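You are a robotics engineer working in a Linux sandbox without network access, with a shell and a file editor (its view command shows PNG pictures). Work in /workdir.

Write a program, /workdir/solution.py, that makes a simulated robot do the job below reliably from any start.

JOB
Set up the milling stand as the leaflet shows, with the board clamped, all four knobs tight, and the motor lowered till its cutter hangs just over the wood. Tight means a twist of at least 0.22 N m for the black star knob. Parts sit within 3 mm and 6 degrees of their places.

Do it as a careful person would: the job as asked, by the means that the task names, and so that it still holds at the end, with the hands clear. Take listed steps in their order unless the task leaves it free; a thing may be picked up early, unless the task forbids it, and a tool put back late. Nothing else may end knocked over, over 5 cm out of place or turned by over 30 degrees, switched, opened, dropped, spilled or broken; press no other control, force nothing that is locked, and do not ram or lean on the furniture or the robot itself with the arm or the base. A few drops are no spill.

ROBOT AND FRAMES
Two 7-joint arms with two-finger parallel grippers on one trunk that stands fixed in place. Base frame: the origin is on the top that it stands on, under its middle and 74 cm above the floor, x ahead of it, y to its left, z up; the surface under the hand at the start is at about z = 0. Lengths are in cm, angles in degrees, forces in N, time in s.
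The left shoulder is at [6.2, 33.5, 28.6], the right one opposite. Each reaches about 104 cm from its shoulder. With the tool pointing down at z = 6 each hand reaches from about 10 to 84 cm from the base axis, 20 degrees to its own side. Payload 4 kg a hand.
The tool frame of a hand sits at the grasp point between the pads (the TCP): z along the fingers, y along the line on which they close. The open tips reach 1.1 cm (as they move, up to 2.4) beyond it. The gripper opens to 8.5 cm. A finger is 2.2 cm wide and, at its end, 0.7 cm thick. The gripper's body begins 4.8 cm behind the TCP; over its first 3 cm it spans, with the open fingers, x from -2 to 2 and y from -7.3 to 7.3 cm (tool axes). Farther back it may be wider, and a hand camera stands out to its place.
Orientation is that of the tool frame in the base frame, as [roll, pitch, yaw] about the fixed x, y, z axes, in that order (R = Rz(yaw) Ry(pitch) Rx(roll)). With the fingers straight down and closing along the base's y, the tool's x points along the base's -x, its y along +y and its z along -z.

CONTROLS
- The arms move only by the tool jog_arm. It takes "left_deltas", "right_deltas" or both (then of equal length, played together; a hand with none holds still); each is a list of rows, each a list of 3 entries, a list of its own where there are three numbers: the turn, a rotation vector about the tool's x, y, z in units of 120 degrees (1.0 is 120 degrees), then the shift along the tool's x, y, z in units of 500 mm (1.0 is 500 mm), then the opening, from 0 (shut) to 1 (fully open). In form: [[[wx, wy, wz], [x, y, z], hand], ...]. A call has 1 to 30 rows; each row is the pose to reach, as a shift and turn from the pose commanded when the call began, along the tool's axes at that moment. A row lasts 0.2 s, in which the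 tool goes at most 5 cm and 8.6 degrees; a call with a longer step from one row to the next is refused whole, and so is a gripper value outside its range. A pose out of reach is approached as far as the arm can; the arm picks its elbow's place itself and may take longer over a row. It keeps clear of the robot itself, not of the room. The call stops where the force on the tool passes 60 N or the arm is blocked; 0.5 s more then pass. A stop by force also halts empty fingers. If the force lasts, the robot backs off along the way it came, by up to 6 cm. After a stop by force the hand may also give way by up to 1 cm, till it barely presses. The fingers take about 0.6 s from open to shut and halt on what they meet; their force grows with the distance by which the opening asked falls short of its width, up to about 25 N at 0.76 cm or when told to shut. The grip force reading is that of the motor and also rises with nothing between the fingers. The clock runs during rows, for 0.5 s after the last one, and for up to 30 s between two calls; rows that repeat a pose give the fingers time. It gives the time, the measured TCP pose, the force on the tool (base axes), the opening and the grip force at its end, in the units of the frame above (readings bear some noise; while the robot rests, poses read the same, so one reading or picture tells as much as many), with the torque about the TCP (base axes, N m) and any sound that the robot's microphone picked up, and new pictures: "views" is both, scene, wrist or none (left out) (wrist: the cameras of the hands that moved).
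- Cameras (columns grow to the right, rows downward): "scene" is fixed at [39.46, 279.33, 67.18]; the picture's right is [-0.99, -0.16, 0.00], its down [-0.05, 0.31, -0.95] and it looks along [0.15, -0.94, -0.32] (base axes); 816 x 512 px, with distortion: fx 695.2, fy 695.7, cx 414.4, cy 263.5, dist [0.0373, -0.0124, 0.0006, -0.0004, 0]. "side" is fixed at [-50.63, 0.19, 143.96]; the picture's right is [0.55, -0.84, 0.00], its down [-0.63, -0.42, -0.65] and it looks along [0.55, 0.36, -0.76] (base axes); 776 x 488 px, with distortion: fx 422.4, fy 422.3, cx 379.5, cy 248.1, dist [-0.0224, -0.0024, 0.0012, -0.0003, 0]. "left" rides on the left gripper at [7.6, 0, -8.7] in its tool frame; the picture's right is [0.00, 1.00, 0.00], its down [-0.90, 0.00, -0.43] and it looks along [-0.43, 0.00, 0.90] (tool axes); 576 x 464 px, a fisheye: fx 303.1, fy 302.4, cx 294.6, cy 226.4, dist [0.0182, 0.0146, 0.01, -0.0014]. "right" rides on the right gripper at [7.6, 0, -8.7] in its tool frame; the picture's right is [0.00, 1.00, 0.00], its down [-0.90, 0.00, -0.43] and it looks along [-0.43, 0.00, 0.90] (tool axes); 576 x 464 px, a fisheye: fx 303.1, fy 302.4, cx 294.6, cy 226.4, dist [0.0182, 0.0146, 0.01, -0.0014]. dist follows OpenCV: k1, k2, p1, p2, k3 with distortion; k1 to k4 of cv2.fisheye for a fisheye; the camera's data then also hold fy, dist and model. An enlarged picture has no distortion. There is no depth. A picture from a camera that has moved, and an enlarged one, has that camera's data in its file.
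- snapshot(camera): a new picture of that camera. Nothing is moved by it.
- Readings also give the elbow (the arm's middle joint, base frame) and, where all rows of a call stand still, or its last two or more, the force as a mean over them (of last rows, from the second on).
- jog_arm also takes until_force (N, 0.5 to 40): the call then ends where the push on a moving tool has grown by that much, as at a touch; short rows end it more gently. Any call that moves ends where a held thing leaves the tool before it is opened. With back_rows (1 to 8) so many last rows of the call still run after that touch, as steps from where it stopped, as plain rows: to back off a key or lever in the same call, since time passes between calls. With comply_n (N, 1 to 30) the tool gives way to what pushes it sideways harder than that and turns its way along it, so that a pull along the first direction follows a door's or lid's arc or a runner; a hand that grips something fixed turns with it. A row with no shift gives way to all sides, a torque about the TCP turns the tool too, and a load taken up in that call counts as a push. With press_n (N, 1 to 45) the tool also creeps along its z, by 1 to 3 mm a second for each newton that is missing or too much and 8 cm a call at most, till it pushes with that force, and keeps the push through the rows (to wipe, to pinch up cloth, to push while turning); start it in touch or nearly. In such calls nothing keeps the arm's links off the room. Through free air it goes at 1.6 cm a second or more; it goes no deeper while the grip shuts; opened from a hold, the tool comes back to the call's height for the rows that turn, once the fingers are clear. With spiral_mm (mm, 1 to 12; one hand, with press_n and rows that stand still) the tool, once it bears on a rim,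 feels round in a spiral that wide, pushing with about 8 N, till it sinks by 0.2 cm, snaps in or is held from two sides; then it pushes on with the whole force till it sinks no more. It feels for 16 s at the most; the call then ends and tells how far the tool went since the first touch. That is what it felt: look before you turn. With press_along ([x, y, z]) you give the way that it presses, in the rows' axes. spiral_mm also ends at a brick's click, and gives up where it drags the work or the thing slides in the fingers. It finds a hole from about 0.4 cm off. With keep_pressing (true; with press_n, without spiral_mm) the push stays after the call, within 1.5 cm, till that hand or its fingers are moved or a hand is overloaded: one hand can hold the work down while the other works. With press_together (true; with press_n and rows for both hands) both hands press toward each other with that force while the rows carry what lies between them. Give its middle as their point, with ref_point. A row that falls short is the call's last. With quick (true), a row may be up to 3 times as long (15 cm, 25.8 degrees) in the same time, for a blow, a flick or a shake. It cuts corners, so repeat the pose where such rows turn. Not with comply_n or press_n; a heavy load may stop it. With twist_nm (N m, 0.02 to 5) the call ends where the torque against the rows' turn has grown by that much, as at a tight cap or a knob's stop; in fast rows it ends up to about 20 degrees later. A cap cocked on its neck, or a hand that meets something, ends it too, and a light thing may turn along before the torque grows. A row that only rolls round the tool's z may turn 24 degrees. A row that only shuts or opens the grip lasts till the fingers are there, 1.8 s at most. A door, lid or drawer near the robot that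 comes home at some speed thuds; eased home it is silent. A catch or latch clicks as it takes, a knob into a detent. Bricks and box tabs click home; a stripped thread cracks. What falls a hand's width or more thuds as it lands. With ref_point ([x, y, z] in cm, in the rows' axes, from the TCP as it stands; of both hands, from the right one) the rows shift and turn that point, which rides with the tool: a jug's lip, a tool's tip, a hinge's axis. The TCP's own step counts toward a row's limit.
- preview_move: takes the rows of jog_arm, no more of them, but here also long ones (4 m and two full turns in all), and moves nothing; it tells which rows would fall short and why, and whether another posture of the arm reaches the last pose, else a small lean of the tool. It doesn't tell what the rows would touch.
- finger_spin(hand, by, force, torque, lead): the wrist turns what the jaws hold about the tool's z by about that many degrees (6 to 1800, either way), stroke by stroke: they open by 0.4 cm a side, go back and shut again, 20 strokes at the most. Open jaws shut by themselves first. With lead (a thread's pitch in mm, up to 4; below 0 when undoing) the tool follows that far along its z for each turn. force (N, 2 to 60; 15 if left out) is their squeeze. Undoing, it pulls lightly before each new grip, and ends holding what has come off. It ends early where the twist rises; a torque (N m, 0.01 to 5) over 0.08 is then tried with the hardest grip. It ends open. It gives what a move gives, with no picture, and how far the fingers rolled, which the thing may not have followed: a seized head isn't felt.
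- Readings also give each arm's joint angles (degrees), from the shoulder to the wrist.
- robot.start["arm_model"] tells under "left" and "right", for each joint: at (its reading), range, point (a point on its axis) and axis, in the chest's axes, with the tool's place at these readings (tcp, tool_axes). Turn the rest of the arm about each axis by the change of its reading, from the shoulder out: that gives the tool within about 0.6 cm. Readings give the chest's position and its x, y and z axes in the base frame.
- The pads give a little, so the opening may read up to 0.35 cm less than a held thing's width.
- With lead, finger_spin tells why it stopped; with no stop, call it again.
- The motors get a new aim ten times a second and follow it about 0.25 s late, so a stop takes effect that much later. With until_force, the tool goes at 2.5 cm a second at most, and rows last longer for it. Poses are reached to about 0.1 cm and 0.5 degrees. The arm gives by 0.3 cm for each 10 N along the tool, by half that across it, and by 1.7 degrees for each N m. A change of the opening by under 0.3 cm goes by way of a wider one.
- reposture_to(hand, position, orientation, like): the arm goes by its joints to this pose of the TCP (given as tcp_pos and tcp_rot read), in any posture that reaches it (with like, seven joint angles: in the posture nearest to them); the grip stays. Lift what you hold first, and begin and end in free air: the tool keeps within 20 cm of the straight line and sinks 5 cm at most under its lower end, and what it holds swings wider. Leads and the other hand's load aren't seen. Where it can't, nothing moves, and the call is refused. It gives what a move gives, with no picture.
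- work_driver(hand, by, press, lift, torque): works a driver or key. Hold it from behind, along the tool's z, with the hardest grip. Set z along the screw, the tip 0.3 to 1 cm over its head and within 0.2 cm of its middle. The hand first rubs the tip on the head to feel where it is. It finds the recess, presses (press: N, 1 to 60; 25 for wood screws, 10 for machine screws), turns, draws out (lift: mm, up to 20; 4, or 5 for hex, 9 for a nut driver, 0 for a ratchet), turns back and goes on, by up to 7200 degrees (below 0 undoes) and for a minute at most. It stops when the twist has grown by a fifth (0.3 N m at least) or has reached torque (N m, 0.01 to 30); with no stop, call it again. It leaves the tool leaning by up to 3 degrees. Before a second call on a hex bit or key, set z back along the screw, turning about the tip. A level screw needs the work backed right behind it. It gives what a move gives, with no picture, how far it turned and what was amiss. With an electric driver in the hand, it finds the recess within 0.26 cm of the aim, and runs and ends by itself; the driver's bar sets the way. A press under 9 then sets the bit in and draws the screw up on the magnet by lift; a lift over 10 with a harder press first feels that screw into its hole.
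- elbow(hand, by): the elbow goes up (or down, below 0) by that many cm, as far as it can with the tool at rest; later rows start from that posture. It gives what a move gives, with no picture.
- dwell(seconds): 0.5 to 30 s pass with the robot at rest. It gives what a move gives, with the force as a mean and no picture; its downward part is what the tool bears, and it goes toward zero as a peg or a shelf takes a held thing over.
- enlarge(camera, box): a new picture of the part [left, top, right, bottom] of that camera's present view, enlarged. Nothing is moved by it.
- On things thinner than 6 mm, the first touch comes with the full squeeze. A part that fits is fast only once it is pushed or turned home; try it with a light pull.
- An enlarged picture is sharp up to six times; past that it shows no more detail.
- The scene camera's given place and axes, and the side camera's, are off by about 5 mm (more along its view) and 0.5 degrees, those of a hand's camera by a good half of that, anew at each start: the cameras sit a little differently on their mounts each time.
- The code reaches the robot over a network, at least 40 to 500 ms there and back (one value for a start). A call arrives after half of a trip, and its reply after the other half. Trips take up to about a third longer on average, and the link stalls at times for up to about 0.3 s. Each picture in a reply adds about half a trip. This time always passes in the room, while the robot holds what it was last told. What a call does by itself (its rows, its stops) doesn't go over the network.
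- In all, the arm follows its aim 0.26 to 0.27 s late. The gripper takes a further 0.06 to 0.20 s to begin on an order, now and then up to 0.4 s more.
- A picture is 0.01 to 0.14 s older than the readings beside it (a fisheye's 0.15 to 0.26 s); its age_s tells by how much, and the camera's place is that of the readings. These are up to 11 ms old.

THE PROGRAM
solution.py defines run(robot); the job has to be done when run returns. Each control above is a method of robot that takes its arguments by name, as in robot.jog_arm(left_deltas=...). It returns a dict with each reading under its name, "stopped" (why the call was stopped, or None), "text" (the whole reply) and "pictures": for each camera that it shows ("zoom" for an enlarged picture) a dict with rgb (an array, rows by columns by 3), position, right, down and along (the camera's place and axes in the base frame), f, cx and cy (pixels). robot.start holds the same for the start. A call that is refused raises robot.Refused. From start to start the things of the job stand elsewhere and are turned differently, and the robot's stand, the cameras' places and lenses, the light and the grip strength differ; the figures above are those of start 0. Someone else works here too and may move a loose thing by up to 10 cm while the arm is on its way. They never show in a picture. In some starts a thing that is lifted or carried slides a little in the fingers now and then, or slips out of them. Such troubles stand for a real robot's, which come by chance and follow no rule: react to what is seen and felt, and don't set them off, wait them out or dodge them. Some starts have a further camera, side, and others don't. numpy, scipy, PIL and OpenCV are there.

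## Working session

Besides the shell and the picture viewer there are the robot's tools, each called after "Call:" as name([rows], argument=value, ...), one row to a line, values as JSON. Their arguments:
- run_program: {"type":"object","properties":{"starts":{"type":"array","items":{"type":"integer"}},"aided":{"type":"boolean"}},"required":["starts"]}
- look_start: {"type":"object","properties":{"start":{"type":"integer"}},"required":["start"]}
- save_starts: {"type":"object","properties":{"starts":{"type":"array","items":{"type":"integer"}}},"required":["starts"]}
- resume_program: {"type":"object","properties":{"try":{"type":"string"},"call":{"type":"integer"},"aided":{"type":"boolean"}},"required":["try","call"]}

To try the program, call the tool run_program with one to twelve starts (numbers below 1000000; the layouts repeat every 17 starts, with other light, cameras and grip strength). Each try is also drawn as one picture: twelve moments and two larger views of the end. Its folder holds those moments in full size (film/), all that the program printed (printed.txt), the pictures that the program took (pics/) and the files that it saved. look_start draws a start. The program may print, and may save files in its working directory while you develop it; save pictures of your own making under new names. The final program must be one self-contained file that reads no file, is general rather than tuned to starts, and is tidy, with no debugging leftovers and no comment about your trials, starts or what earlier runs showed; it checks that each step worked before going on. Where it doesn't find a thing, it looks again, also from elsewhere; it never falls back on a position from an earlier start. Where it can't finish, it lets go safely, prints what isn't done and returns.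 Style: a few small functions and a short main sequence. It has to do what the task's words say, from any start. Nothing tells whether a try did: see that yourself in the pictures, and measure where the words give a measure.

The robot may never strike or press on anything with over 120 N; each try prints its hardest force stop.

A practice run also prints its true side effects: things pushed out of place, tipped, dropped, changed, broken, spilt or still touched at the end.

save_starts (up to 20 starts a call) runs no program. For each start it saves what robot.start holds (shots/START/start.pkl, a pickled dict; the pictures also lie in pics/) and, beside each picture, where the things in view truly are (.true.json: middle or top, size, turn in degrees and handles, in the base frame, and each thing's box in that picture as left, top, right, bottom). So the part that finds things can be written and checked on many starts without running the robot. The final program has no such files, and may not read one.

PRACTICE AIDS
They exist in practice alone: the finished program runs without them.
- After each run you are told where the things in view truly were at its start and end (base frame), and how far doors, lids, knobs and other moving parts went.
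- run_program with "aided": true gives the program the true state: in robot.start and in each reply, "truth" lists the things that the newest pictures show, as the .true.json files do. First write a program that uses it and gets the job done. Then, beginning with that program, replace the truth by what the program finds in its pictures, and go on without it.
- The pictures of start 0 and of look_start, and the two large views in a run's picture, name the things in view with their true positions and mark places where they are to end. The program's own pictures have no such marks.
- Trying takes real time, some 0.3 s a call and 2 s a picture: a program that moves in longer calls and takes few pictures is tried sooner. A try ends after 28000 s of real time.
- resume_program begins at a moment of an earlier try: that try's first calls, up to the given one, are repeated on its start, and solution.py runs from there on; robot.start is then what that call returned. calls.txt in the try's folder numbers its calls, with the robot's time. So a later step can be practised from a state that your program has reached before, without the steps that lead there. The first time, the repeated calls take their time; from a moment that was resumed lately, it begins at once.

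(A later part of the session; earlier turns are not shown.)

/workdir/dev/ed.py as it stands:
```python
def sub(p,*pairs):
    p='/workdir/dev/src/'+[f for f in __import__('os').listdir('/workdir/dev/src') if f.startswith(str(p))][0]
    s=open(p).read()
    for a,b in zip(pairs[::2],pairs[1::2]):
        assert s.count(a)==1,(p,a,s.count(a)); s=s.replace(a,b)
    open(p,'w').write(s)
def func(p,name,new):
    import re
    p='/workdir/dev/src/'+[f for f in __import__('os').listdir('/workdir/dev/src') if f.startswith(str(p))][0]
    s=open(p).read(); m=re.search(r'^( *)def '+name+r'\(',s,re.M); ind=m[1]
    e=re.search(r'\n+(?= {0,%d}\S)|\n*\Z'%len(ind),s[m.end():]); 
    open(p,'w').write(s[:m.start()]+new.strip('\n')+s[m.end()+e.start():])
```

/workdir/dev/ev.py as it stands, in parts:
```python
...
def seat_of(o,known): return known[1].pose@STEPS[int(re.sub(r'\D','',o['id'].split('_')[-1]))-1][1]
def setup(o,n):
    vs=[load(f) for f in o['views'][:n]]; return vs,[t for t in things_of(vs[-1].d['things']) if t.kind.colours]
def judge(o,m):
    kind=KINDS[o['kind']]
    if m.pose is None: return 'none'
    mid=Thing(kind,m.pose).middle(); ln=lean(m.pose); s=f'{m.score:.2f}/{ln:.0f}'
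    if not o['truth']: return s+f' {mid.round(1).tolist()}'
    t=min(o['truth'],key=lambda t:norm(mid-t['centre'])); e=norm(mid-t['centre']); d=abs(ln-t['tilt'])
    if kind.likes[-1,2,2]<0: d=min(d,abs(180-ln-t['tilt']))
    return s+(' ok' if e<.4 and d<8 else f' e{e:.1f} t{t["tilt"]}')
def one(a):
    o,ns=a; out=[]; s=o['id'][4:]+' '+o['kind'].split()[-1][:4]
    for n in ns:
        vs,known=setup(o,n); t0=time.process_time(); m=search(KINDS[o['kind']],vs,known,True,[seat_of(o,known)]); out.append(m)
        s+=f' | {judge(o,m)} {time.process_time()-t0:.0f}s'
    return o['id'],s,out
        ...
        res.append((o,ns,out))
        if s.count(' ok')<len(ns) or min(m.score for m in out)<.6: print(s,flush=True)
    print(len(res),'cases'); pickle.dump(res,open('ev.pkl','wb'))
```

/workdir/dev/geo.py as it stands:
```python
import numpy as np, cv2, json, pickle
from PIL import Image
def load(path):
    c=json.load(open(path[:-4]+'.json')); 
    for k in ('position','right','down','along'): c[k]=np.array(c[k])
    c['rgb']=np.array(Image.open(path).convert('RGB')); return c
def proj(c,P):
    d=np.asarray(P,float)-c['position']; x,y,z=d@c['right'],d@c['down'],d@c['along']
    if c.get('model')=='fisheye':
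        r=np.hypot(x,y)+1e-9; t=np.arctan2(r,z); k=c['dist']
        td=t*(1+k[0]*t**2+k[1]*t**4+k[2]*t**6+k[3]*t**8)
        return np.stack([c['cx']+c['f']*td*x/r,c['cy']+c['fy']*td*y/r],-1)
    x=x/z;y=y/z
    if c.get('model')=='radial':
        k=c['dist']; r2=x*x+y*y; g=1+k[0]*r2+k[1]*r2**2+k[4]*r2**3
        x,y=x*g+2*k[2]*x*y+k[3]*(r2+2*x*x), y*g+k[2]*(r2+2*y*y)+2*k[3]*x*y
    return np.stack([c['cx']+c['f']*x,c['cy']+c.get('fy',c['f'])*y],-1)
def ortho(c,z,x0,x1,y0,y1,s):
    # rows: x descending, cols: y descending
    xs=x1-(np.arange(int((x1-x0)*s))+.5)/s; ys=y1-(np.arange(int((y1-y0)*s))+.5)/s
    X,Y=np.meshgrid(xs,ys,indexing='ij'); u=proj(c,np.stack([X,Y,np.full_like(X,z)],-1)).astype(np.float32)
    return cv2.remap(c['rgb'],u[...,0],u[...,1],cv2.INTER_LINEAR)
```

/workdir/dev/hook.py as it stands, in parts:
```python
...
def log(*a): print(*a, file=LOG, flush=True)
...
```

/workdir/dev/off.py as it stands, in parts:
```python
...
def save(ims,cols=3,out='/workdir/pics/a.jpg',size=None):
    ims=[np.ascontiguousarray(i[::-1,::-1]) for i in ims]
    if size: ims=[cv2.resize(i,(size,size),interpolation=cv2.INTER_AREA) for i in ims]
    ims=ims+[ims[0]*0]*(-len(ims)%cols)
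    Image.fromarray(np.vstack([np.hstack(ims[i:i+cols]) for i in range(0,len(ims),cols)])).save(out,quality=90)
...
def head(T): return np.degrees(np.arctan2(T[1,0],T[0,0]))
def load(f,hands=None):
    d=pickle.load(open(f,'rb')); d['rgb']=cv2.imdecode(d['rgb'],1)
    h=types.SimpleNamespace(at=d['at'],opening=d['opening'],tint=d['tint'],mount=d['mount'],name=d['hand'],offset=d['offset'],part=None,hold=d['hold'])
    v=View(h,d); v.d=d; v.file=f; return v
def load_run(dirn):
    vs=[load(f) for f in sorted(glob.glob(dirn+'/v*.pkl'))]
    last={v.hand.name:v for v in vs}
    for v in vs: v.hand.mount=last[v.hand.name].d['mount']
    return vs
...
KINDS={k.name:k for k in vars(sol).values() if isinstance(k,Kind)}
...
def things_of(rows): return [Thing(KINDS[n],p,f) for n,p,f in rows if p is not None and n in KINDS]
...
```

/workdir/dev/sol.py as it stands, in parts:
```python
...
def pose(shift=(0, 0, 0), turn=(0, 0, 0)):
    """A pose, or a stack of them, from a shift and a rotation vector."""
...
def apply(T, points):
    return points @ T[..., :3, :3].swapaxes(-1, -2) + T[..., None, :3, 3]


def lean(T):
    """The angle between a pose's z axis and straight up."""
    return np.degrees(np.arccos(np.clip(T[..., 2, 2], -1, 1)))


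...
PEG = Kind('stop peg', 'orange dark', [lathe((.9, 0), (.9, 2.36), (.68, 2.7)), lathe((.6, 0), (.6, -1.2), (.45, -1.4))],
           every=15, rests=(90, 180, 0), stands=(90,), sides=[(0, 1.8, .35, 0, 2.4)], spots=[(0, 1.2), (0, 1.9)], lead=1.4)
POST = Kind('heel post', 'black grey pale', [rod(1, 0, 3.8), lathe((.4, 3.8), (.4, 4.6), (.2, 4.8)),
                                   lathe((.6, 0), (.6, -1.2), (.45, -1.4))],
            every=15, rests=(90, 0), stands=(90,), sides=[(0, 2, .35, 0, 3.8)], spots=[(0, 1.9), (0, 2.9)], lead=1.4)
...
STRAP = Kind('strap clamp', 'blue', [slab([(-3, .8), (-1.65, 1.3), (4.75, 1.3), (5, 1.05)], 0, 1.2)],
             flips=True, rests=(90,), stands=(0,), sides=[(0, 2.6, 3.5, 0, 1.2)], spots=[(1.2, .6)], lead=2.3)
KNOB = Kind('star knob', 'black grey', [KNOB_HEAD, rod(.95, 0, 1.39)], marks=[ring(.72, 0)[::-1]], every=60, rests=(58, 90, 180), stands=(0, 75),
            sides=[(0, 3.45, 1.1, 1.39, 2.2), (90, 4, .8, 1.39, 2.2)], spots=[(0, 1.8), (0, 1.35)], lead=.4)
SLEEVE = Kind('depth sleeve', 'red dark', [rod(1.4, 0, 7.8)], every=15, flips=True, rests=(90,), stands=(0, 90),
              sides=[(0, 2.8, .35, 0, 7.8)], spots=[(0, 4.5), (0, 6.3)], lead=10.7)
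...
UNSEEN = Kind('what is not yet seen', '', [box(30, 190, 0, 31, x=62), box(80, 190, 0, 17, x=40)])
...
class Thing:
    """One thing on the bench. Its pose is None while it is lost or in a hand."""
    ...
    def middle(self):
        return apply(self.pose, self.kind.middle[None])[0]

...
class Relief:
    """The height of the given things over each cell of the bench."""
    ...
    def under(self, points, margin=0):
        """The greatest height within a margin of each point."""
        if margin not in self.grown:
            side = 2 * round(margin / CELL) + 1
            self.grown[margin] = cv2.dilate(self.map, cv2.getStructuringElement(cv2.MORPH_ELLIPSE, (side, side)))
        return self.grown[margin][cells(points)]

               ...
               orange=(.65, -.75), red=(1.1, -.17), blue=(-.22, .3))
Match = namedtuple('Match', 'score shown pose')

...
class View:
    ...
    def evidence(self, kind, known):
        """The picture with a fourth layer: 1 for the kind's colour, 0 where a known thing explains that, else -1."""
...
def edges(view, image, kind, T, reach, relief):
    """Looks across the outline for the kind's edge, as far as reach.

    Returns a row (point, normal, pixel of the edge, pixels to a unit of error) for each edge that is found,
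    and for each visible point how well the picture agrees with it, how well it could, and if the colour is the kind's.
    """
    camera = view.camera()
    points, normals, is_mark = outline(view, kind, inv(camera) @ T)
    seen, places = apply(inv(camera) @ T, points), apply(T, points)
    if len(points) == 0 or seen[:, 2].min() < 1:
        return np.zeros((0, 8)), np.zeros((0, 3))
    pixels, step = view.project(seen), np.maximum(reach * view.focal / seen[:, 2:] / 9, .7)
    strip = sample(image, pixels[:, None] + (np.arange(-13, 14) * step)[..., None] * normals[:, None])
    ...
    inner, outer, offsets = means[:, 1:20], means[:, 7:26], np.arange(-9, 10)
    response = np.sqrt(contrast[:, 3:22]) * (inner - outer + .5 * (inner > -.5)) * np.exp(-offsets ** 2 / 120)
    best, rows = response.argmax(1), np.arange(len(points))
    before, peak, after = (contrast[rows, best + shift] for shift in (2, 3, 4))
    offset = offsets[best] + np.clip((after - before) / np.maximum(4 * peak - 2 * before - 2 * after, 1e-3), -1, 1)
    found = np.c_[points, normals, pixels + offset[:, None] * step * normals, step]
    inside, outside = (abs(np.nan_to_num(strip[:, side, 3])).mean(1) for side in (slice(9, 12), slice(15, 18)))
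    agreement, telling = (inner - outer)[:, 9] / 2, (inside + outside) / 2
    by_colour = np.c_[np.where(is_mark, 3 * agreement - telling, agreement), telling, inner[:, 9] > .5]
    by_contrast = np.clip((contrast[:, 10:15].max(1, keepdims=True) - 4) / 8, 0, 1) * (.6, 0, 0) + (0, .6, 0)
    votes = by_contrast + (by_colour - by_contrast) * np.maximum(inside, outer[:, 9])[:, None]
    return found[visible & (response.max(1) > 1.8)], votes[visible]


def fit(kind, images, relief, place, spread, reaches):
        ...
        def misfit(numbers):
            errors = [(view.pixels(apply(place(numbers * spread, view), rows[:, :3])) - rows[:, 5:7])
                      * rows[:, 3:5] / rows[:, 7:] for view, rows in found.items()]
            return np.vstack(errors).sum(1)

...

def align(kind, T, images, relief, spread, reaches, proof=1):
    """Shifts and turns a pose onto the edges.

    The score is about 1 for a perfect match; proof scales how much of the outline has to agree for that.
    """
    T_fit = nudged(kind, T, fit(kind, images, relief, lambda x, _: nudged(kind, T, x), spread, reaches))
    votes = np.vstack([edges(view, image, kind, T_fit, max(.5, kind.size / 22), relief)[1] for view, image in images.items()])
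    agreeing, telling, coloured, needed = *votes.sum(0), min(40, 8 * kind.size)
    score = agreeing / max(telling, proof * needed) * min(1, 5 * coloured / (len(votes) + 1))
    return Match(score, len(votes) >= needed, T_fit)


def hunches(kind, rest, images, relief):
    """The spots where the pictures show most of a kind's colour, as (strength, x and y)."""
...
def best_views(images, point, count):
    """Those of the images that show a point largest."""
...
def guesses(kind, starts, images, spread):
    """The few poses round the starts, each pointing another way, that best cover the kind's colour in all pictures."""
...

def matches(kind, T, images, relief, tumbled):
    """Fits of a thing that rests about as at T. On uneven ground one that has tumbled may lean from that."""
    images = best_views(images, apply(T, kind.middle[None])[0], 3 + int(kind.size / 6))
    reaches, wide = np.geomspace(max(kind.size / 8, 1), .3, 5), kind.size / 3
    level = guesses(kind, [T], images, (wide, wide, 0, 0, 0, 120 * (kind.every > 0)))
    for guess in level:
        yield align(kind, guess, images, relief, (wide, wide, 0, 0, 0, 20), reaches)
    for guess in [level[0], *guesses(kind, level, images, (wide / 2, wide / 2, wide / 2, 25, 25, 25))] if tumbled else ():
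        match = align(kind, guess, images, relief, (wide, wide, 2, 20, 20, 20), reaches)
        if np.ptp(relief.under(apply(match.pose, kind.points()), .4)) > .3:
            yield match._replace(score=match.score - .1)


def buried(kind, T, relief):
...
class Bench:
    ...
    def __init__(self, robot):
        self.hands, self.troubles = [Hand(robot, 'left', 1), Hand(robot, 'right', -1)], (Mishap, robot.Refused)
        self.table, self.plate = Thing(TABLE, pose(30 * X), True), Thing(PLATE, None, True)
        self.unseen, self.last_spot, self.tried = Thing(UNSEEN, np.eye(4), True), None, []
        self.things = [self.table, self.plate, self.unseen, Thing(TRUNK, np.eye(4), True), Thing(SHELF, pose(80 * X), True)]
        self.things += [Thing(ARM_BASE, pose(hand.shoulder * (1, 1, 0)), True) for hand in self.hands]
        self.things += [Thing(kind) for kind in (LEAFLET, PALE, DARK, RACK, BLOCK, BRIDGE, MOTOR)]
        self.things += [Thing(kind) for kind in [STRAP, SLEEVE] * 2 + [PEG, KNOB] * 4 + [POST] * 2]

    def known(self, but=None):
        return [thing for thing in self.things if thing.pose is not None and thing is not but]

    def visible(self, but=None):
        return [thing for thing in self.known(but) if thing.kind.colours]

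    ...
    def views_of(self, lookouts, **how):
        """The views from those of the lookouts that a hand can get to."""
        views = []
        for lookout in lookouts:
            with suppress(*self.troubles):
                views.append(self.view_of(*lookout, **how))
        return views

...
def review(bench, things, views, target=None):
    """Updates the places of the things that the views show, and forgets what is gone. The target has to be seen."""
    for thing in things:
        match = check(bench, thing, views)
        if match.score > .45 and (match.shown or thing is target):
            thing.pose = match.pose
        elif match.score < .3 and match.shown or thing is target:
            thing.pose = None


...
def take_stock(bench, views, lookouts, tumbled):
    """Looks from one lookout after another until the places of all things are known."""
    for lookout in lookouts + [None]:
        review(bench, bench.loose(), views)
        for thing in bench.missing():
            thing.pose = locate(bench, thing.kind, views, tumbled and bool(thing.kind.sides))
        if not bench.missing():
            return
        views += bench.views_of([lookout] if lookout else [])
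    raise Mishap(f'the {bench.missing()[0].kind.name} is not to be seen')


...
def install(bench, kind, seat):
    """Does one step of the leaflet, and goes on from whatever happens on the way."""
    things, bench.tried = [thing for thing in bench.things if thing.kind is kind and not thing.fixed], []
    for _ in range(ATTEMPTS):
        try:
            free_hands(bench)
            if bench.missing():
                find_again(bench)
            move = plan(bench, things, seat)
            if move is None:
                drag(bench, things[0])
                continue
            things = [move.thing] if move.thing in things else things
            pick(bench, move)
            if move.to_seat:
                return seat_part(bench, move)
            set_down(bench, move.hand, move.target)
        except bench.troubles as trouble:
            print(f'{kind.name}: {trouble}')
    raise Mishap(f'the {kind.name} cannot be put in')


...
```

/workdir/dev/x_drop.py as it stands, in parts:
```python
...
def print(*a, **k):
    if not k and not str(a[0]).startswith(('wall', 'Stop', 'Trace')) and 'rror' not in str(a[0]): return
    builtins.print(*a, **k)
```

```bash
cd /workdir/dev; export OMP_NUM_THREADS=1 OPENBLAS_NUM_THREADS=1; python3 - <<'EOF'
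from ed import *
sub(3,'''    by_colour = np.c_[np.where(is_mark, 3 * agreement - telling, agreement), telling, inner[:, 9] > .5]
    by_contrast = np.clip((contrast[:, 10:15].max(1, keepdims=True) - 4) / 8, 0, 1) * (.6, 0, 0) + (0, .6, 0)
    votes = by_contrast + (by_colour - by_contrast) * np.maximum(inside, outer[:, 9])[:, None]
''','''    weight, crisp = np.maximum(inside, outer[:, 9]), contrast[:, 10:15].max(1) / (strip[:, 13, :3].mean(1) + 8)
    votes = np.c_[weight * np.where(is_mark, 3 * agreement - telling, agreement), weight * telling,
                  np.clip(10 * crisp - .6, 0, 1)]
''',
'''    and for each visible point how well the picture agrees with it, how well it could, and if the colour is the kind's.''',
'''    and for each visible point how well the colours beside it agree, how well they could, and how crisp it is.''',
'''    agreeing, telling, coloured, needed = *votes.sum(0), min(40, 8 * kind.size)
    score = agreeing / max(telling, proof * needed) * min(1, 5 * coloured / (len(votes) + 1))
    return Match(score, len(votes) >= needed, T_fit)''',
'''    agreeing, telling, crisp, needed = *votes.sum(0), min(40, 8 * kind.size)
    score = agreeing / max(telling, len(votes) / 4, proof * needed) * (crisp / max(len(votes), 1)) ** 3
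    return Match(score, len(votes) / needed, T_fit)''',
'''def align(kind, T, images, relief, spread, reaches, proof=1):
    """Shifts and turns a pose onto the edges.

    The score is about 1 for a perfect match; proof scales how much of the outline has to agree for that.
''','''def align(kind, T, images, relief, spread, reaches, proof=1):
    """Shifts and turns a pose onto the edges.

    The score is about 1 for a perfect match; proof scales how much of the outline has to agree for that.
    Shown is 1 or more if enough of the outline is in sight to tell whether the thing is there.
''',
'''            return np.vstack(errors).sum(1)''','''            return np.vstack([np.zeros((0, 2)), *errors]).sum(1)''',
'''    votes = np.vstack([edges(view, image, kind, T_fit, max(.5, kind.size / 22), relief)[1] for view, image in images.items()])''',
'''    votes = np.vstack([edges(view, image, kind, T_fit, max(.5, kind.size / 22), relief)[1]
                       for view, image in images.items()])''')
func(3,'matches','''
def matches(kind, T, images, relief, tumbled):
    """Fits of a thing that rests about as at T. On uneven ground one that has tumbled may lean from that."""
    images = best_views(images, apply(T, kind.middle[None])[0], 3 + int(kind.size / 6))
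    reaches, wide = np.geomspace(max(kind.size / 8, 1), .3, 5), kind.size / 3
    level = guesses(kind, [T], images, (wide, wide, 0, 0, 0, 120 * (kind.every > 0)))
    for guess in level:
        yield align(kind, guess, images, relief, (wide, wide, 0, 0, 0, 20), reaches)
    for guess in [level[0], *guesses(kind, [T, *level], images, (wide / 2,) * 3 + (25,) * 3)] if tumbled else ():
        match = align(kind, guess, images, relief, (wide, wide, 2, 20, 20, 20), reaches)
        if np.ptp(relief.under(apply(match.pose, kind.points()), .4)) > .3:
            yield match._replace(score=match.score - .07)
''')
func(3,'buried','''
def merit(kind, match, relief):
    """The score of a match for a tumbled thing, which has to be well in sight and not sunk into something."""
    points = apply(match.pose, kind.points())
    return match.score * min(1, match.shown / 4) ** .5 * (np.mean(points[:, 2] < relief.under(points) - .4) < .45)
''')
func(3,'search','''
def search(kind, views, known, hints=()):
    """The best match for a thing of a kind that is none of the known things.

    It is upright, unless there are hints of poses near which it may have fallen.
    """
    relief, images = Relief(known), {view: view.evidence(kind, known) for view in views}
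    rests, found = kind.rests if hints else kind.rests[:1], [Match(0, 0, None)]
    rows = sorted((row for rest in rests for row in hunches(kind, rest, images, relief)), key=lambda row: -row[0])
    spots = [spot for i, (_, spot) in enumerate(rows) if all(norm(spot - other) > 1 for _, other in rows[:i])][:5]
    groups = [[pose(np.r_[spot - apply(rest, kind.middle[None])[0, :2], relief.under(spot)]) @ rest for rest in rests]
              for spot in spots]
    for group in groups + [hints]:
        found += [match._replace(score=merit(kind, match, relief)) if hints else match
                  for T in group for match in matches(kind, T, images, relief, bool(hints))]
        if max(match.score for match in found) > .75:
            break
    return max(found, key=lambda match: match.score)
''')
sub(5,'(match.shown or thing is target)','(match.shown >= 1 or thing is target)','match.score < .3 and match.shown or','match.score < .3 and match.shown >= 1 or',
'self.unseen, self.last_spot, self.tried = Thing(UNSEEN, np.eye(4), True), None, []','self.unseen, self.last_spot, self.seat, self.tried = Thing(UNSEEN, np.eye(4), True), None, None, []')
func(5,'locate','''
def locate(bench, kind, views):
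    """The pose of an upright thing, or None."""
    match = search(kind, views, bench.visible())
    return match.pose if match.score > .55 else None


def relocate(bench, kind, views):
    """The pose of a thing that may have tumbled, once it has been looked at closely from three sides; or None."""
    hints, spots = [bench.seat, pose(np.r_[bench.last_spot[:2], Relief(bench.known()).under(bench.last_spot)])], []
    while (match := search(kind, views, bench.visible(), hints)).score > .3 and len(spots) < 3:
        spot = Thing(kind, match.pose).middle()
        if any(norm(spot - other) < 1 + kind.size / 4 for other in spots):
            return match.pose if match.score > .45 else None
        spots.append(spot)
        views += bench.views_of([(spot, heading, spot[2] + 7 + kind.size / 2) for heading in (110, 0, -110)],
                                back=4, zoom=np.clip(12 / kind.size, 1, 2))
    return None
''')
sub(5,'thing.pose = locate(bench, thing.kind, views, tumbled and bool(thing.kind.sides))','thing.pose = (relocate if tumbled and thing.kind.sides else locate)(bench, thing.kind, views)')
sub(7,'''    things, bench.tried = [thing for thing in bench.things if thing.kind is kind and not thing.fixed], []
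''','''    things = [thing for thing in bench.things if thing.kind is kind and not thing.fixed]
    bench.seat, bench.tried = seat, []
''')
EOF
sed -i "s/known,True,\[seat_of(o,known)\])/known,[seat_of(o,known),pose(np.r_[o['spot'][:2],Relief(known).under(o['spot'])])])/; s/min(m.score for m in out)<.6/out[-1].score<.55/" ev.py
time python3 ev.py '(1003_7|1004_7|1006_7|1008_8|1009_7|1012_8|1012_11|1011_8|1014_8|1013_12|1008_11) |bridge|motor'; cat t6.py brief.py
```

```text
1004_7 post | 0.57/65 e2.6 t90 9s | 0.48/50 e2.0 t90 16s
1006_7 post | 0.46/0 e1.4 t0 10s | 0.46/0 e1.4 t0 18s
1008_8 post | 0.78/114 e0.6 t114 2s | 0.71/115 ok 17s
1008_11 knob | 0.68/58 [32.5, -8.6, 1.5] 12s | 0.68/58 [32.6, -8.7, 1.5] 16s
1009_7 post | 0.49/0 ok 9s | 0.49/0 ok 17s
1009_15 brid | 0.66/3 ok 7s | 0.03/0 e21.5 t0 3s
1010_15 brid | 0.86/0 e1.5 t7 5s | 0.70/140 e1.0 t7 11s
1011_18 moto | 0.16/47 e3.9 t93 11s | 0.51/94 ok 24s
1012_11 knob | 0.66/61 [30.8, -4.9, 1.0] 10s | 0.69/58 [30.8, -4.9, 1.5] 15s
1013_12 knob | 0.48/58 [34.9, -4.8, 3.5] 11s | 0.44/58 [34.9, -4.8, 3.5] 16s
1013_15 brid | 0.67/90 e0.6 t90 2s | 0.76/91 ok 2s
1013_18 moto | 0.64/93 e0.8 t90 8s | 0.68/91 ok 22s
21 cases
from off import *
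from multiprocessing import Pool
def one(s):
    vs=load_run(f'/workdir/runs/012_start{s}'); b=bench_of(s,vs); tr=truths(vs); out=[]
    for n in ('left','right'):
        v=start_view(s%17,n); v.hand.mount=[w for w in vs if getattr(w.hand,'name','')==n][0].hand.mount; vs.append(v)
    t0=time.process_time()
    os=sol.search
    def srch(kind,*a):
        r=os(kind,*a); e=terr(Thing(kind,r.pose),tr)
        out.append(f"{kind.name.split()[-1][:4]} {r.score:.2f}"+('' if r.pose is None else f" {norm(e[0][:2])*10:.0f}mm" + (f"/{e[1]:.0f}d" if abs(e[1])>2 else '') if e else f" @{r.pose[0,3]:.1f},{r.pose[1,3]-b.plate.pose[1,3]:.1f}")); return r
    sol.search=srch
    try: take_stock(b,vs,[],False)
    except Mishap: pass
    sol.search=os
    pickle.dump([(t.kind.name,t.pose,t.fixed) for t in b.things],open(f'/workdir/dev/stock{s}.pkl','wb'))
    return f'{s} ({time.process_time()-t0:.0f}s): '+'; '.join(out)
if __name__=='__main__':
    for r in Pool(2).imap(one,[int(a) for a in sys.argv[1:]] or range(1,13)): print(r)
import sys,re
for l in sys.stdin:
    h,r=l.split(': ',1); print(h,'; '.join(x for x in r.strip().split('; ') if x[:4] in('leaf','bloc','brid') or float(x.split()[1])<.7 or re.search(r' [3-9]mm|\d\dmm|d$',x)))
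real	4m26.546s
user	8m18.029s
sys	0m10.114s
```

```bash
cd /workdir/dev; export OMP_NUM_THREADS=1 OPENBLAS_NUM_THREADS=1; cat > t33.py <<'EOF'
from ev import *
for i in sys.argv[1:]:
    o=[o for o in S if o['id'].endswith(i)][0]; vs,known=setup(o,5); kind=KINDS[o['kind']]; print(o['truth'])
    al=sol.align
    def a2(k,T,*a,**kw):
        m=al(k,T,*a,**kw); print(f'{lean(T):.0f} {Thing(k,T).middle().round(1)} -> {judge(o,m)} {Thing(k,m.pose).middle().round(1)} hd {head(m.pose):.0f} shown {m.shown:.1f}') if m.score>.25 else 0; return m
    sol.align=a2
    search(kind,vs,known,[seat_of(o,known)]); sol.align=al
EOF
python3 t33.py 1010_15 1009_15; (time python3 t6.py 1 2 3 4 5 6 | python3 brief.py) 2>&1 | head -8
```

```text
[{'name': 'motor bridge', 'centre': [40.2, -53.7, 2.3], 'size': [27.6, 5.8, 1.6], 'yaw': -84.0, 'tilt': 7, 'foot_top_z': [-0.1, 4.6]}]
0 [ 40.1 -54.1   0.8] -> 0.49/0 e1.5 t7 [ 40.1 -53.7   0.8] hd -83 shown 10.8
0 [ 39.5 -47.8   0.8] -> 0.25/0 e2.6 t7 [ 39.8 -51.6   0.8] hd 97 shown 10.6
0 [ 40.1 -54.1   0.8] -> 0.95/6 ok [ 40.2 -53.7   2.3] hd -84 shown 10.5
78 [ 39.3 -47.4  -2.9] -> 0.84/33 e0.1 t7 [ 40.1 -53.8   2.3] hd -83 shown 10.4
5 [ 39.9 -54.1   0.9] -> 0.95/10 ok [ 40.1 -53.7   2.4] hd -84 shown 10.7
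93 [ 39.3 -46.9   2. ] -> 0.38/51 e2.4 t7 [ 40.  -51.5   3.3] hd 96 shown 10.3
0 [ 40.3 -53.2   0.8] -> 0.49/0 e1.5 t7 [ 40.1 -53.7   0.8] hd 97 shown 10.8
0 [ 39.8 -51.4   0.8] -> 0.49/0 e1.5 t7 [ 40.1 -53.7   0.8] hd -83 shown 10.8
0 [ 40.3 -53.2   0.8] -> 0.95/9 ok [ 40.1 -53.7   2.4] hd 96 shown 10.6
97 [ 39.3 -46.7   2.2] -> 0.77/140 e1.0 t7 [ 40.2 -53.    2.9] hd -84 shown 10.4
81 [ 39.2 -46.4  -0.7] -> 0.43/85 e8.0 t7 [ 39.1 -46.6  -1.3] hd 84 shown 4.6
0 [ 40.1 -53.2   0.8] -> 0.49/0 e1.5 t7 [ 40.1 -53.7   0.8] hd 97 shown 10.8
0 [ 40.1 -53.2   0.8] -> 0.95/6 ok [ 40.2 -53.7   2.3] hd 96 shown 10.5
2 [ 40.2 -53.3   1.2] -> 0.95/6 ok [ 40.2 -53.7   2.3] hd 96 shown 10.5
102 [ 39.7 -46.7   2.2] -> 0.52/144 e1.5 t7 [ 40.  -52.4   2.8] hd 96 shown 10.4
87 [ 39.4 -47.2   2.4] -> 0.87/140 e0.5 t7 [ 40.3 -53.7   2.8] hd -84 shown 10.4
[{'name': 'motor bridge', 'centre': [31.5, -20.8, 13.4], 'size': [27.6, 5.8, 1.6], 'yaw': -44.0, 'tilt': 0, 'foot_top_z': [12.6, 14.2]}]
1 (16s) leaf 0.86 @48.3,-1.0; bloc 0.71 @54.6,-28.9; brid 0.89 1mm
2 (18s) leaf 0.85 @46.0,-1.6; bloc 0.54 @47.8,-30.0; brid 0.87 1mm; moto 0.02 @27.4,-39.4
3 (19s) leaf 0.99 @50.4,-3.6; bloc 0.64 @48.9,-32.1; brid 0.80 2mm; knob 0.65 @29.6,-24.1; post 0.65 1mm; post 0.62 0mm
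4 (20s) leaf 0.93 @48.8,-1.6; bloc 0.48 @52.4,-30.1; brid 0.84 1mm; moto 0.02 @21.8,-47.7; knob 0.65 0mm; knob 0.47 @24.7,-36.6
5 (29s) leaf 0.82 @48.6,-2.4; bloc 0.51 @47.9,-30.3; brid 0.90 1mm; moto 0.03 @51.7,-16.7; knob 0.65 0mm; post 0.67 1mm
6 (26s) leaf 0.91 @47.7,-0.9; bloc 0.53 @49.1,-30.5; brid 0.87 1mm; moto 0.03 @49.2,-30.4; knob 0.72 1mm/4d

real	1m15.900s
```

```bash
cd /workdir/dev; export OMP_NUM_THREADS=1 OPENBLAS_NUM_THREADS=1; python3 - <<'EOF'
from ed import *
sub(3,"'score shown pose'","'score shown crisp pose'",
'''    score = agreeing / max(telling, len(votes) / 4, proof * needed) * (crisp / max(len(votes), 1)) ** 3
    return Match(score, len(votes) / needed, T_fit)''',
'''    score = agreeing / max(telling, len(votes) / 4, proof * needed)
    return Match(score, len(votes) / needed, crisp / max(len(votes), 1), T_fit)''','Match(0, 0, None)','Match(0, 0, 0, None)',
'''        if np.ptp(relief.under(apply(match.pose, kind.points()), .4)) > .3:
            yield match._replace(score=match.score - .07)
''','''        uneven = np.ptp(relief.under(apply(match.pose, kind.points()), .4)) > .3
        yield match._replace(score=match.score - (.07 if uneven else .25))
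''')
func(3,'merit','''
def merit(kind, match, relief):
    """The score of a match for a tumbled thing: it has to be crisp, well in sight and not sunk into something."""
    points = apply(match.pose, kind.points())
    sunk = np.mean(points[:, 2] < relief.under(points) - .4) > .45
    return 0 if sunk else match.score * match.crisp ** 3 * min(1, match.shown / 4) ** .5
''')
EOF
(time python3 t6.py | python3 brief.py) 2>&1 | head -14
```

```text
1 (16s) leaf 0.93 @48.3,-1.0; bloc 0.84 @54.6,-28.9; brid 0.90 1mm
2 (16s) leaf 0.94 @46.0,-1.6; bloc 0.83 @47.8,-30.0; brid 0.89 1mm
3 (19s) leaf 0.99 @50.4,-3.6; bloc 0.89 @48.9,-32.1; brid 0.85 2mm; post 0.66 0mm; post 0.66 1mm
4 (16s) leaf 0.95 @48.8,-1.6; bloc 0.84 @52.4,-30.1; brid 0.87 1mm
5 (17s) leaf 0.91 @48.6,-2.4; bloc 0.86 @47.9,-30.3; brid 0.92 1mm; post 0.67 1mm
6 (16s) leaf 0.97 @47.7,-0.9; bloc 0.87 @49.1,-30.5; brid 0.89 1mm; knob 0.87 1mm/4d
7 (14s) leaf 0.99 @50.8,0.0; bloc 0.90 @50.5,-27.7; brid 0.85 1mm
8 (14s) leaf 0.91 @47.3,-3.3; bloc 0.87 @51.0,-31.2; brid 0.83 2mm
9 (16s) leaf 0.92 @50.0,-3.7; bloc 0.84 @50.6,-30.6; brid 0.84 3mm; post 0.54 0mm
10 (15s) leaf 0.91 @50.8,0.2; bloc 0.87 @48.4,-31.4; brid 0.89 1mm
11 (14s) leaf 1.00 @51.0,-0.4; bloc 0.83 @47.7,-28.5; brid 0.91 1mm
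12 (17s) leaf 0.95 @49.1,-0.0; bloc 0.90 @48.9,-32.5; brid 0.86 1mm; post 0.68 1mm

real	1m56.939s
```

```bash
cd /workdir/dev; export OMP_NUM_THREADS=1 OPENBLAS_NUM_THREADS=1; cat > t34.py <<'EOF'
from off import *
from multiprocessing import Pool
def one(s):
    vs=load_run(f'/workdir/runs/012_start{s}'); known=[t for t in things_of(pickle.load(open(f'stock{s}.pkl','rb'))) if t.kind.colours]
    return f'{s}: '+' '.join(f"{k.name.split()[-1]} {search(k,vs,known).score:.2f}" for k in (PEG,POST,KNOB,SLEEVE,STRAP))
for r in Pool(2).imap(one,range(1,13)): print(r)
EOF
python3 t34.py; cat > t35.py <<'EOF'
import pickle,re,numpy as np
S=pickle.load(open('dropset.pkl','rb')); rows=[]
low=dict(peg=3.5,post=4.5,knob=2,sleeve=6.5,clamp=1,board=1.2,bridge=1,motor=12)
for o in S:
    if len(o['truth'])!=1: continue
    run=o['views'][0].rsplit('/',1)[0]; n=int(re.sub(r'\D','',o['views'][0].rsplit('/',1)[1])); last=None; drop=None
    for l in open(run+'/log.txt'):
        m=re.match(r'(\d+) \d+s .*?\[(\S+), (\S+), (\S+)\] \[',l)
        if m:
            if int(m[1])>n: break
            last=np.array([float(m[i]) for i in(2,3,4)])
        if 'DROPPED' in l or 'slipped' in l: drop=last
    t=o['truth'][0]; k=o['kind'].split()[-1]; rows.append((k,drop[2]-low[k],np.linalg.norm(drop[:2]-t['centre'][:2]),t['tilt'],o['id'][-1]=='n'))
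for k in low:
    print(k,' '.join(f"{h:.0f}:{d:.0f}/{t}"+'n'*n for kk,h,d,t,n in sorted(rows,key=lambda r:r[1]) if kk==k))
EOF
python3 t35.py
```

```text
1: peg 0.27 post 0.38 knob 0.25 sleeve 0.04 clamp 0.00
2: peg 0.33 post 0.14 knob 0.17 sleeve 0.11 clamp 0.00
3: peg 0.21 post 0.03 knob 0.59 sleeve 0.00 clamp 0.00
4: peg 0.18 post 0.23 knob 0.53 sleeve 0.05 clamp 0.00
5: peg 0.32 post 0.15 knob 0.25 sleeve 0.02 clamp 0.00
6: peg 0.28 post 0.45 knob 0.40 sleeve 0.00 clamp 0.00
7: peg 0.10 post 0.25 knob 0.33 sleeve 0.13 clamp 0.00
8: peg 0.18 post 0.37 knob 0.50 sleeve 0.02 clamp 0.00
9: peg 0.26 post 0.58 knob 0.16 sleeve 0.03 clamp 0.00
10: peg 0.04 post 0.05 knob 0.26 sleeve 0.00 clamp 0.00
11: peg 0.18 post 0.25 knob 0.33 sleeve 0.00 clamp 0.00
12: peg 0.08 post 0.30 knob 0.49 sleeve 0.00 clamp 0.00
peg 5:1/90 5:12/90 5:4/90 5:8/90 5:9/0 5:5/90 6:2/90 6:39/90 8:11/90 8:11/90 8:5/90 8:15/90 9:2/90n 9:8/0 9:9/0 10:9/90 12:5/90n 14:6/90 15:5/90 16:3/90n 16:10/90 18:7/90 22:2/90
post 1:12/90n 4:44/90 5:2/0 6:4/90n 7:4/90 7:3/90 7:3/90 8:9/90 8:7/114 13:6/0 14:12/90 14:5/90 15:9/90 18:2/90 18:5/90 18:8/71 23:3/90
knob 2:3/90n 9:11/90 12:0/0 13:15/180 13:15/180 14:14/180 14:6/3 14:8/0 15:13/180 16:38/90
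sleeve 7:29/90 8:8/0 10:13/90 10:6/86 11:7/0 11:11/90 11:12/90 11:12/90 12:8/0 12:1/0n 12:14/90 13:5/90 13:12/90 13:5/90 13:9/90 14:20/90n
clamp 4:1/0n 6:11/180 7:0/0n 8:14/0 9:0/0n 9:9/0 10:9/0 10:6/0 11:4/0 11:9/17 12:6/0 12:13/180 16:7/0 16:7/0 20:5/0 23:21/128 25:4/0 27:5/0 28:8/0 30:13/180 31:13/161 40:9/0
board 5:2/11n 8:1/0n 11:1/0n 12:19/180 12:12/0 12:8/0 12:8/9 12:8/10 12:9/0 13:4/9 13:8/10 15:10/0 16:0/0n 16:20/0 16:18/11 16:8/26 16:18/172 16:12/0 17:11/0 17:13/169
bridge 20:1/0 20:7/7 20:7/180 21:11/90 21:5/180
motor 16:3/89 16:16/90 18:2/93 19:4/90 19:19/90
```

```bash
cd /workdir/dev; export OMP_NUM_THREADS=1 OPENBLAS_NUM_THREADS=1; python3 - <<'EOF'
from ed import *
sub(3,'''        found += [match._replace(score=merit(kind, match, relief)) if hints else match
''','''        found += [match._replace(score=merit(kind, match, relief)) if kind.sides else match
''','for a tumbled thing: it has','for a part: it has')
sub(5,'''    return match.pose if match.score > .55 else None''','''    return match.pose if match.score > .4 else None''')
EOF
sed -i 's/<.7 or/<.6 or/; s/x\[:4\] in(.leaf.,.bloc.,.brid.) or //' brief.py; python3 t6.py | python3 brief.py; python3 t34.py; cat t16.py; python3 - <<'EOF'
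from ev import *
ims=[]
for i in '1006_13 1007_1 1011_1 1010_6 1003_6 1007_2 1008_7 1008_12 1010_17 1014_12 1007_9 1006_9'.split():
    o=[o for o in S if o['id'].endswith(i)][0]; v=load(o['views'][3]); im=(255*(v.rgb[::-1,::-1]/255)**.7).astype(np.uint8).copy(); cv2.putText(im,i,(5,40),0,1.3,(255,255,0),2); ims.append(im[::-1,::-1])
save(ims,4,size=400)
EOF
```

```text
1 (18s) 
2 (19s) 
3 (18s) 
4 (18s) knob 0.47 @24.7,-36.6
5 (18s) 
6 (17s) knob 0.72 1mm/4d
7 (18s) 
8 (16s) 
9 (20s) brid 0.81 3mm; post 0.54 0mm
10 (18s) knob 0.58 @30.3,-35.4
11 (15s) 
12 (18s) 
1: peg 0.00 post 0.12 knob 0.04 sleeve 0.01 clamp 0.00
2: peg 0.00 post 0.02 knob 0.01 sleeve 0.00 clamp 0.00
3: peg 0.00 post 0.01 knob 0.16 sleeve 0.00 clamp 0.00
4: peg 0.04 post 0.04 knob 0.09 sleeve 0.00 clamp 0.00
5: peg 0.00 post 0.03 knob 0.03 sleeve 0.00 clamp 0.00
6: peg 0.02 post 0.04 knob 0.09 sleeve 0.00 clamp 0.00
7: peg 0.01 post 0.02 knob 0.06 sleeve 0.02 clamp 0.00
8: peg 0.01 post 0.08 knob 0.02 sleeve 0.00 clamp 0.00
9: peg 0.01 post 0.07 knob 0.01 sleeve 0.00 clamp 0.00
10: peg 0.00 post 0.01 knob 0.07 sleeve 0.00 clamp 0.00
11: peg 0.00 post 0.03 knob 0.03 sleeve 0.00 clamp 0.00
12: peg 0.00 post 0.02 knob 0.12 sleeve 0.00 clamp 0.00
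from off import *
import t2
def bench_at(f,extra=()):
    d=pickle.load(open(f,'rb')); b=Bench(t2.Mock(0)); b.things=things_of(d['things'])+list(extra); b.table,b.plate=b.things[:2]; return b
def why(b,thing,T):
    kind, relief = thing.kind, Relief(b.known(thing) + [Thing(thing.kind, T)])
    grips, widths, grip_costs = map(np.array, zip(*kind.grips()))
    tools = product(T, kind.likes, grips); W=np.resize(widths,len(tools)); tilt=180-lean(tools)
    live=(tilt<66)&(tools[:,2,3]>1); print('tilt ok',live.sum())
    ok=np.array([np.isfinite(h.strain(tools)+h.strain(raised(tools,HOVER))) for h in b.hands])&live; print('reach',ok.sum(1))
    for width in set(widths):
        tips = (fingertip(width) - fingertip(width + SLACK)) * Z; o=ok&(W==width)
        for nm,points,margin,height in (('fing',dots(jaws(width+SLACK)[:2], .7) + tips,.2,.15),('grip',gripper(width + SLACK) + tips,.2,.15),('hover',gripper(OPEN), .8, 1 - HOVER)):
            idx=np.flatnonzero(o.any(0)); o[:,idx]&=relief.clearance(apply(tools[idx],points),margin)>=height; print(nm,o.sum(1),[sorted(set(tilt[r].round().tolist())) for r in o])
if __name__=='__main__':
    b=bench_at(sorted(glob.glob('../runs/014_start16/v*.pkl'))[-1]); k=[t for t in b.loose() if t.kind is KNOB]; print([t.pose[:3,3].round(1) for t in k]); why(b,k[0],k[0].pose)
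    print([(t.kind.name,t.pose[:2,3].round(1).tolist()) for t in b.known() if norm(t.pose[:2,3]-k[0].pose[:2,3])<20])
    p=Thing(PEG,pose((29.59,-13.82,0),139*Z)@pose(2*Z)@PEG.rests[1]); b=bench_at(sorted(glob.glob('../runs/014_start21/v*.pkl'))[-1],[p]); why(b,p,p.pose)
    why(b,p,b.plate.pose@STEPS[1][1])
    for g in PEG.grips():print(round(180-lean(g.tool)),g.tool[:3,3].round(1),end=';') if g.tool[1,1]>0 else 0
```

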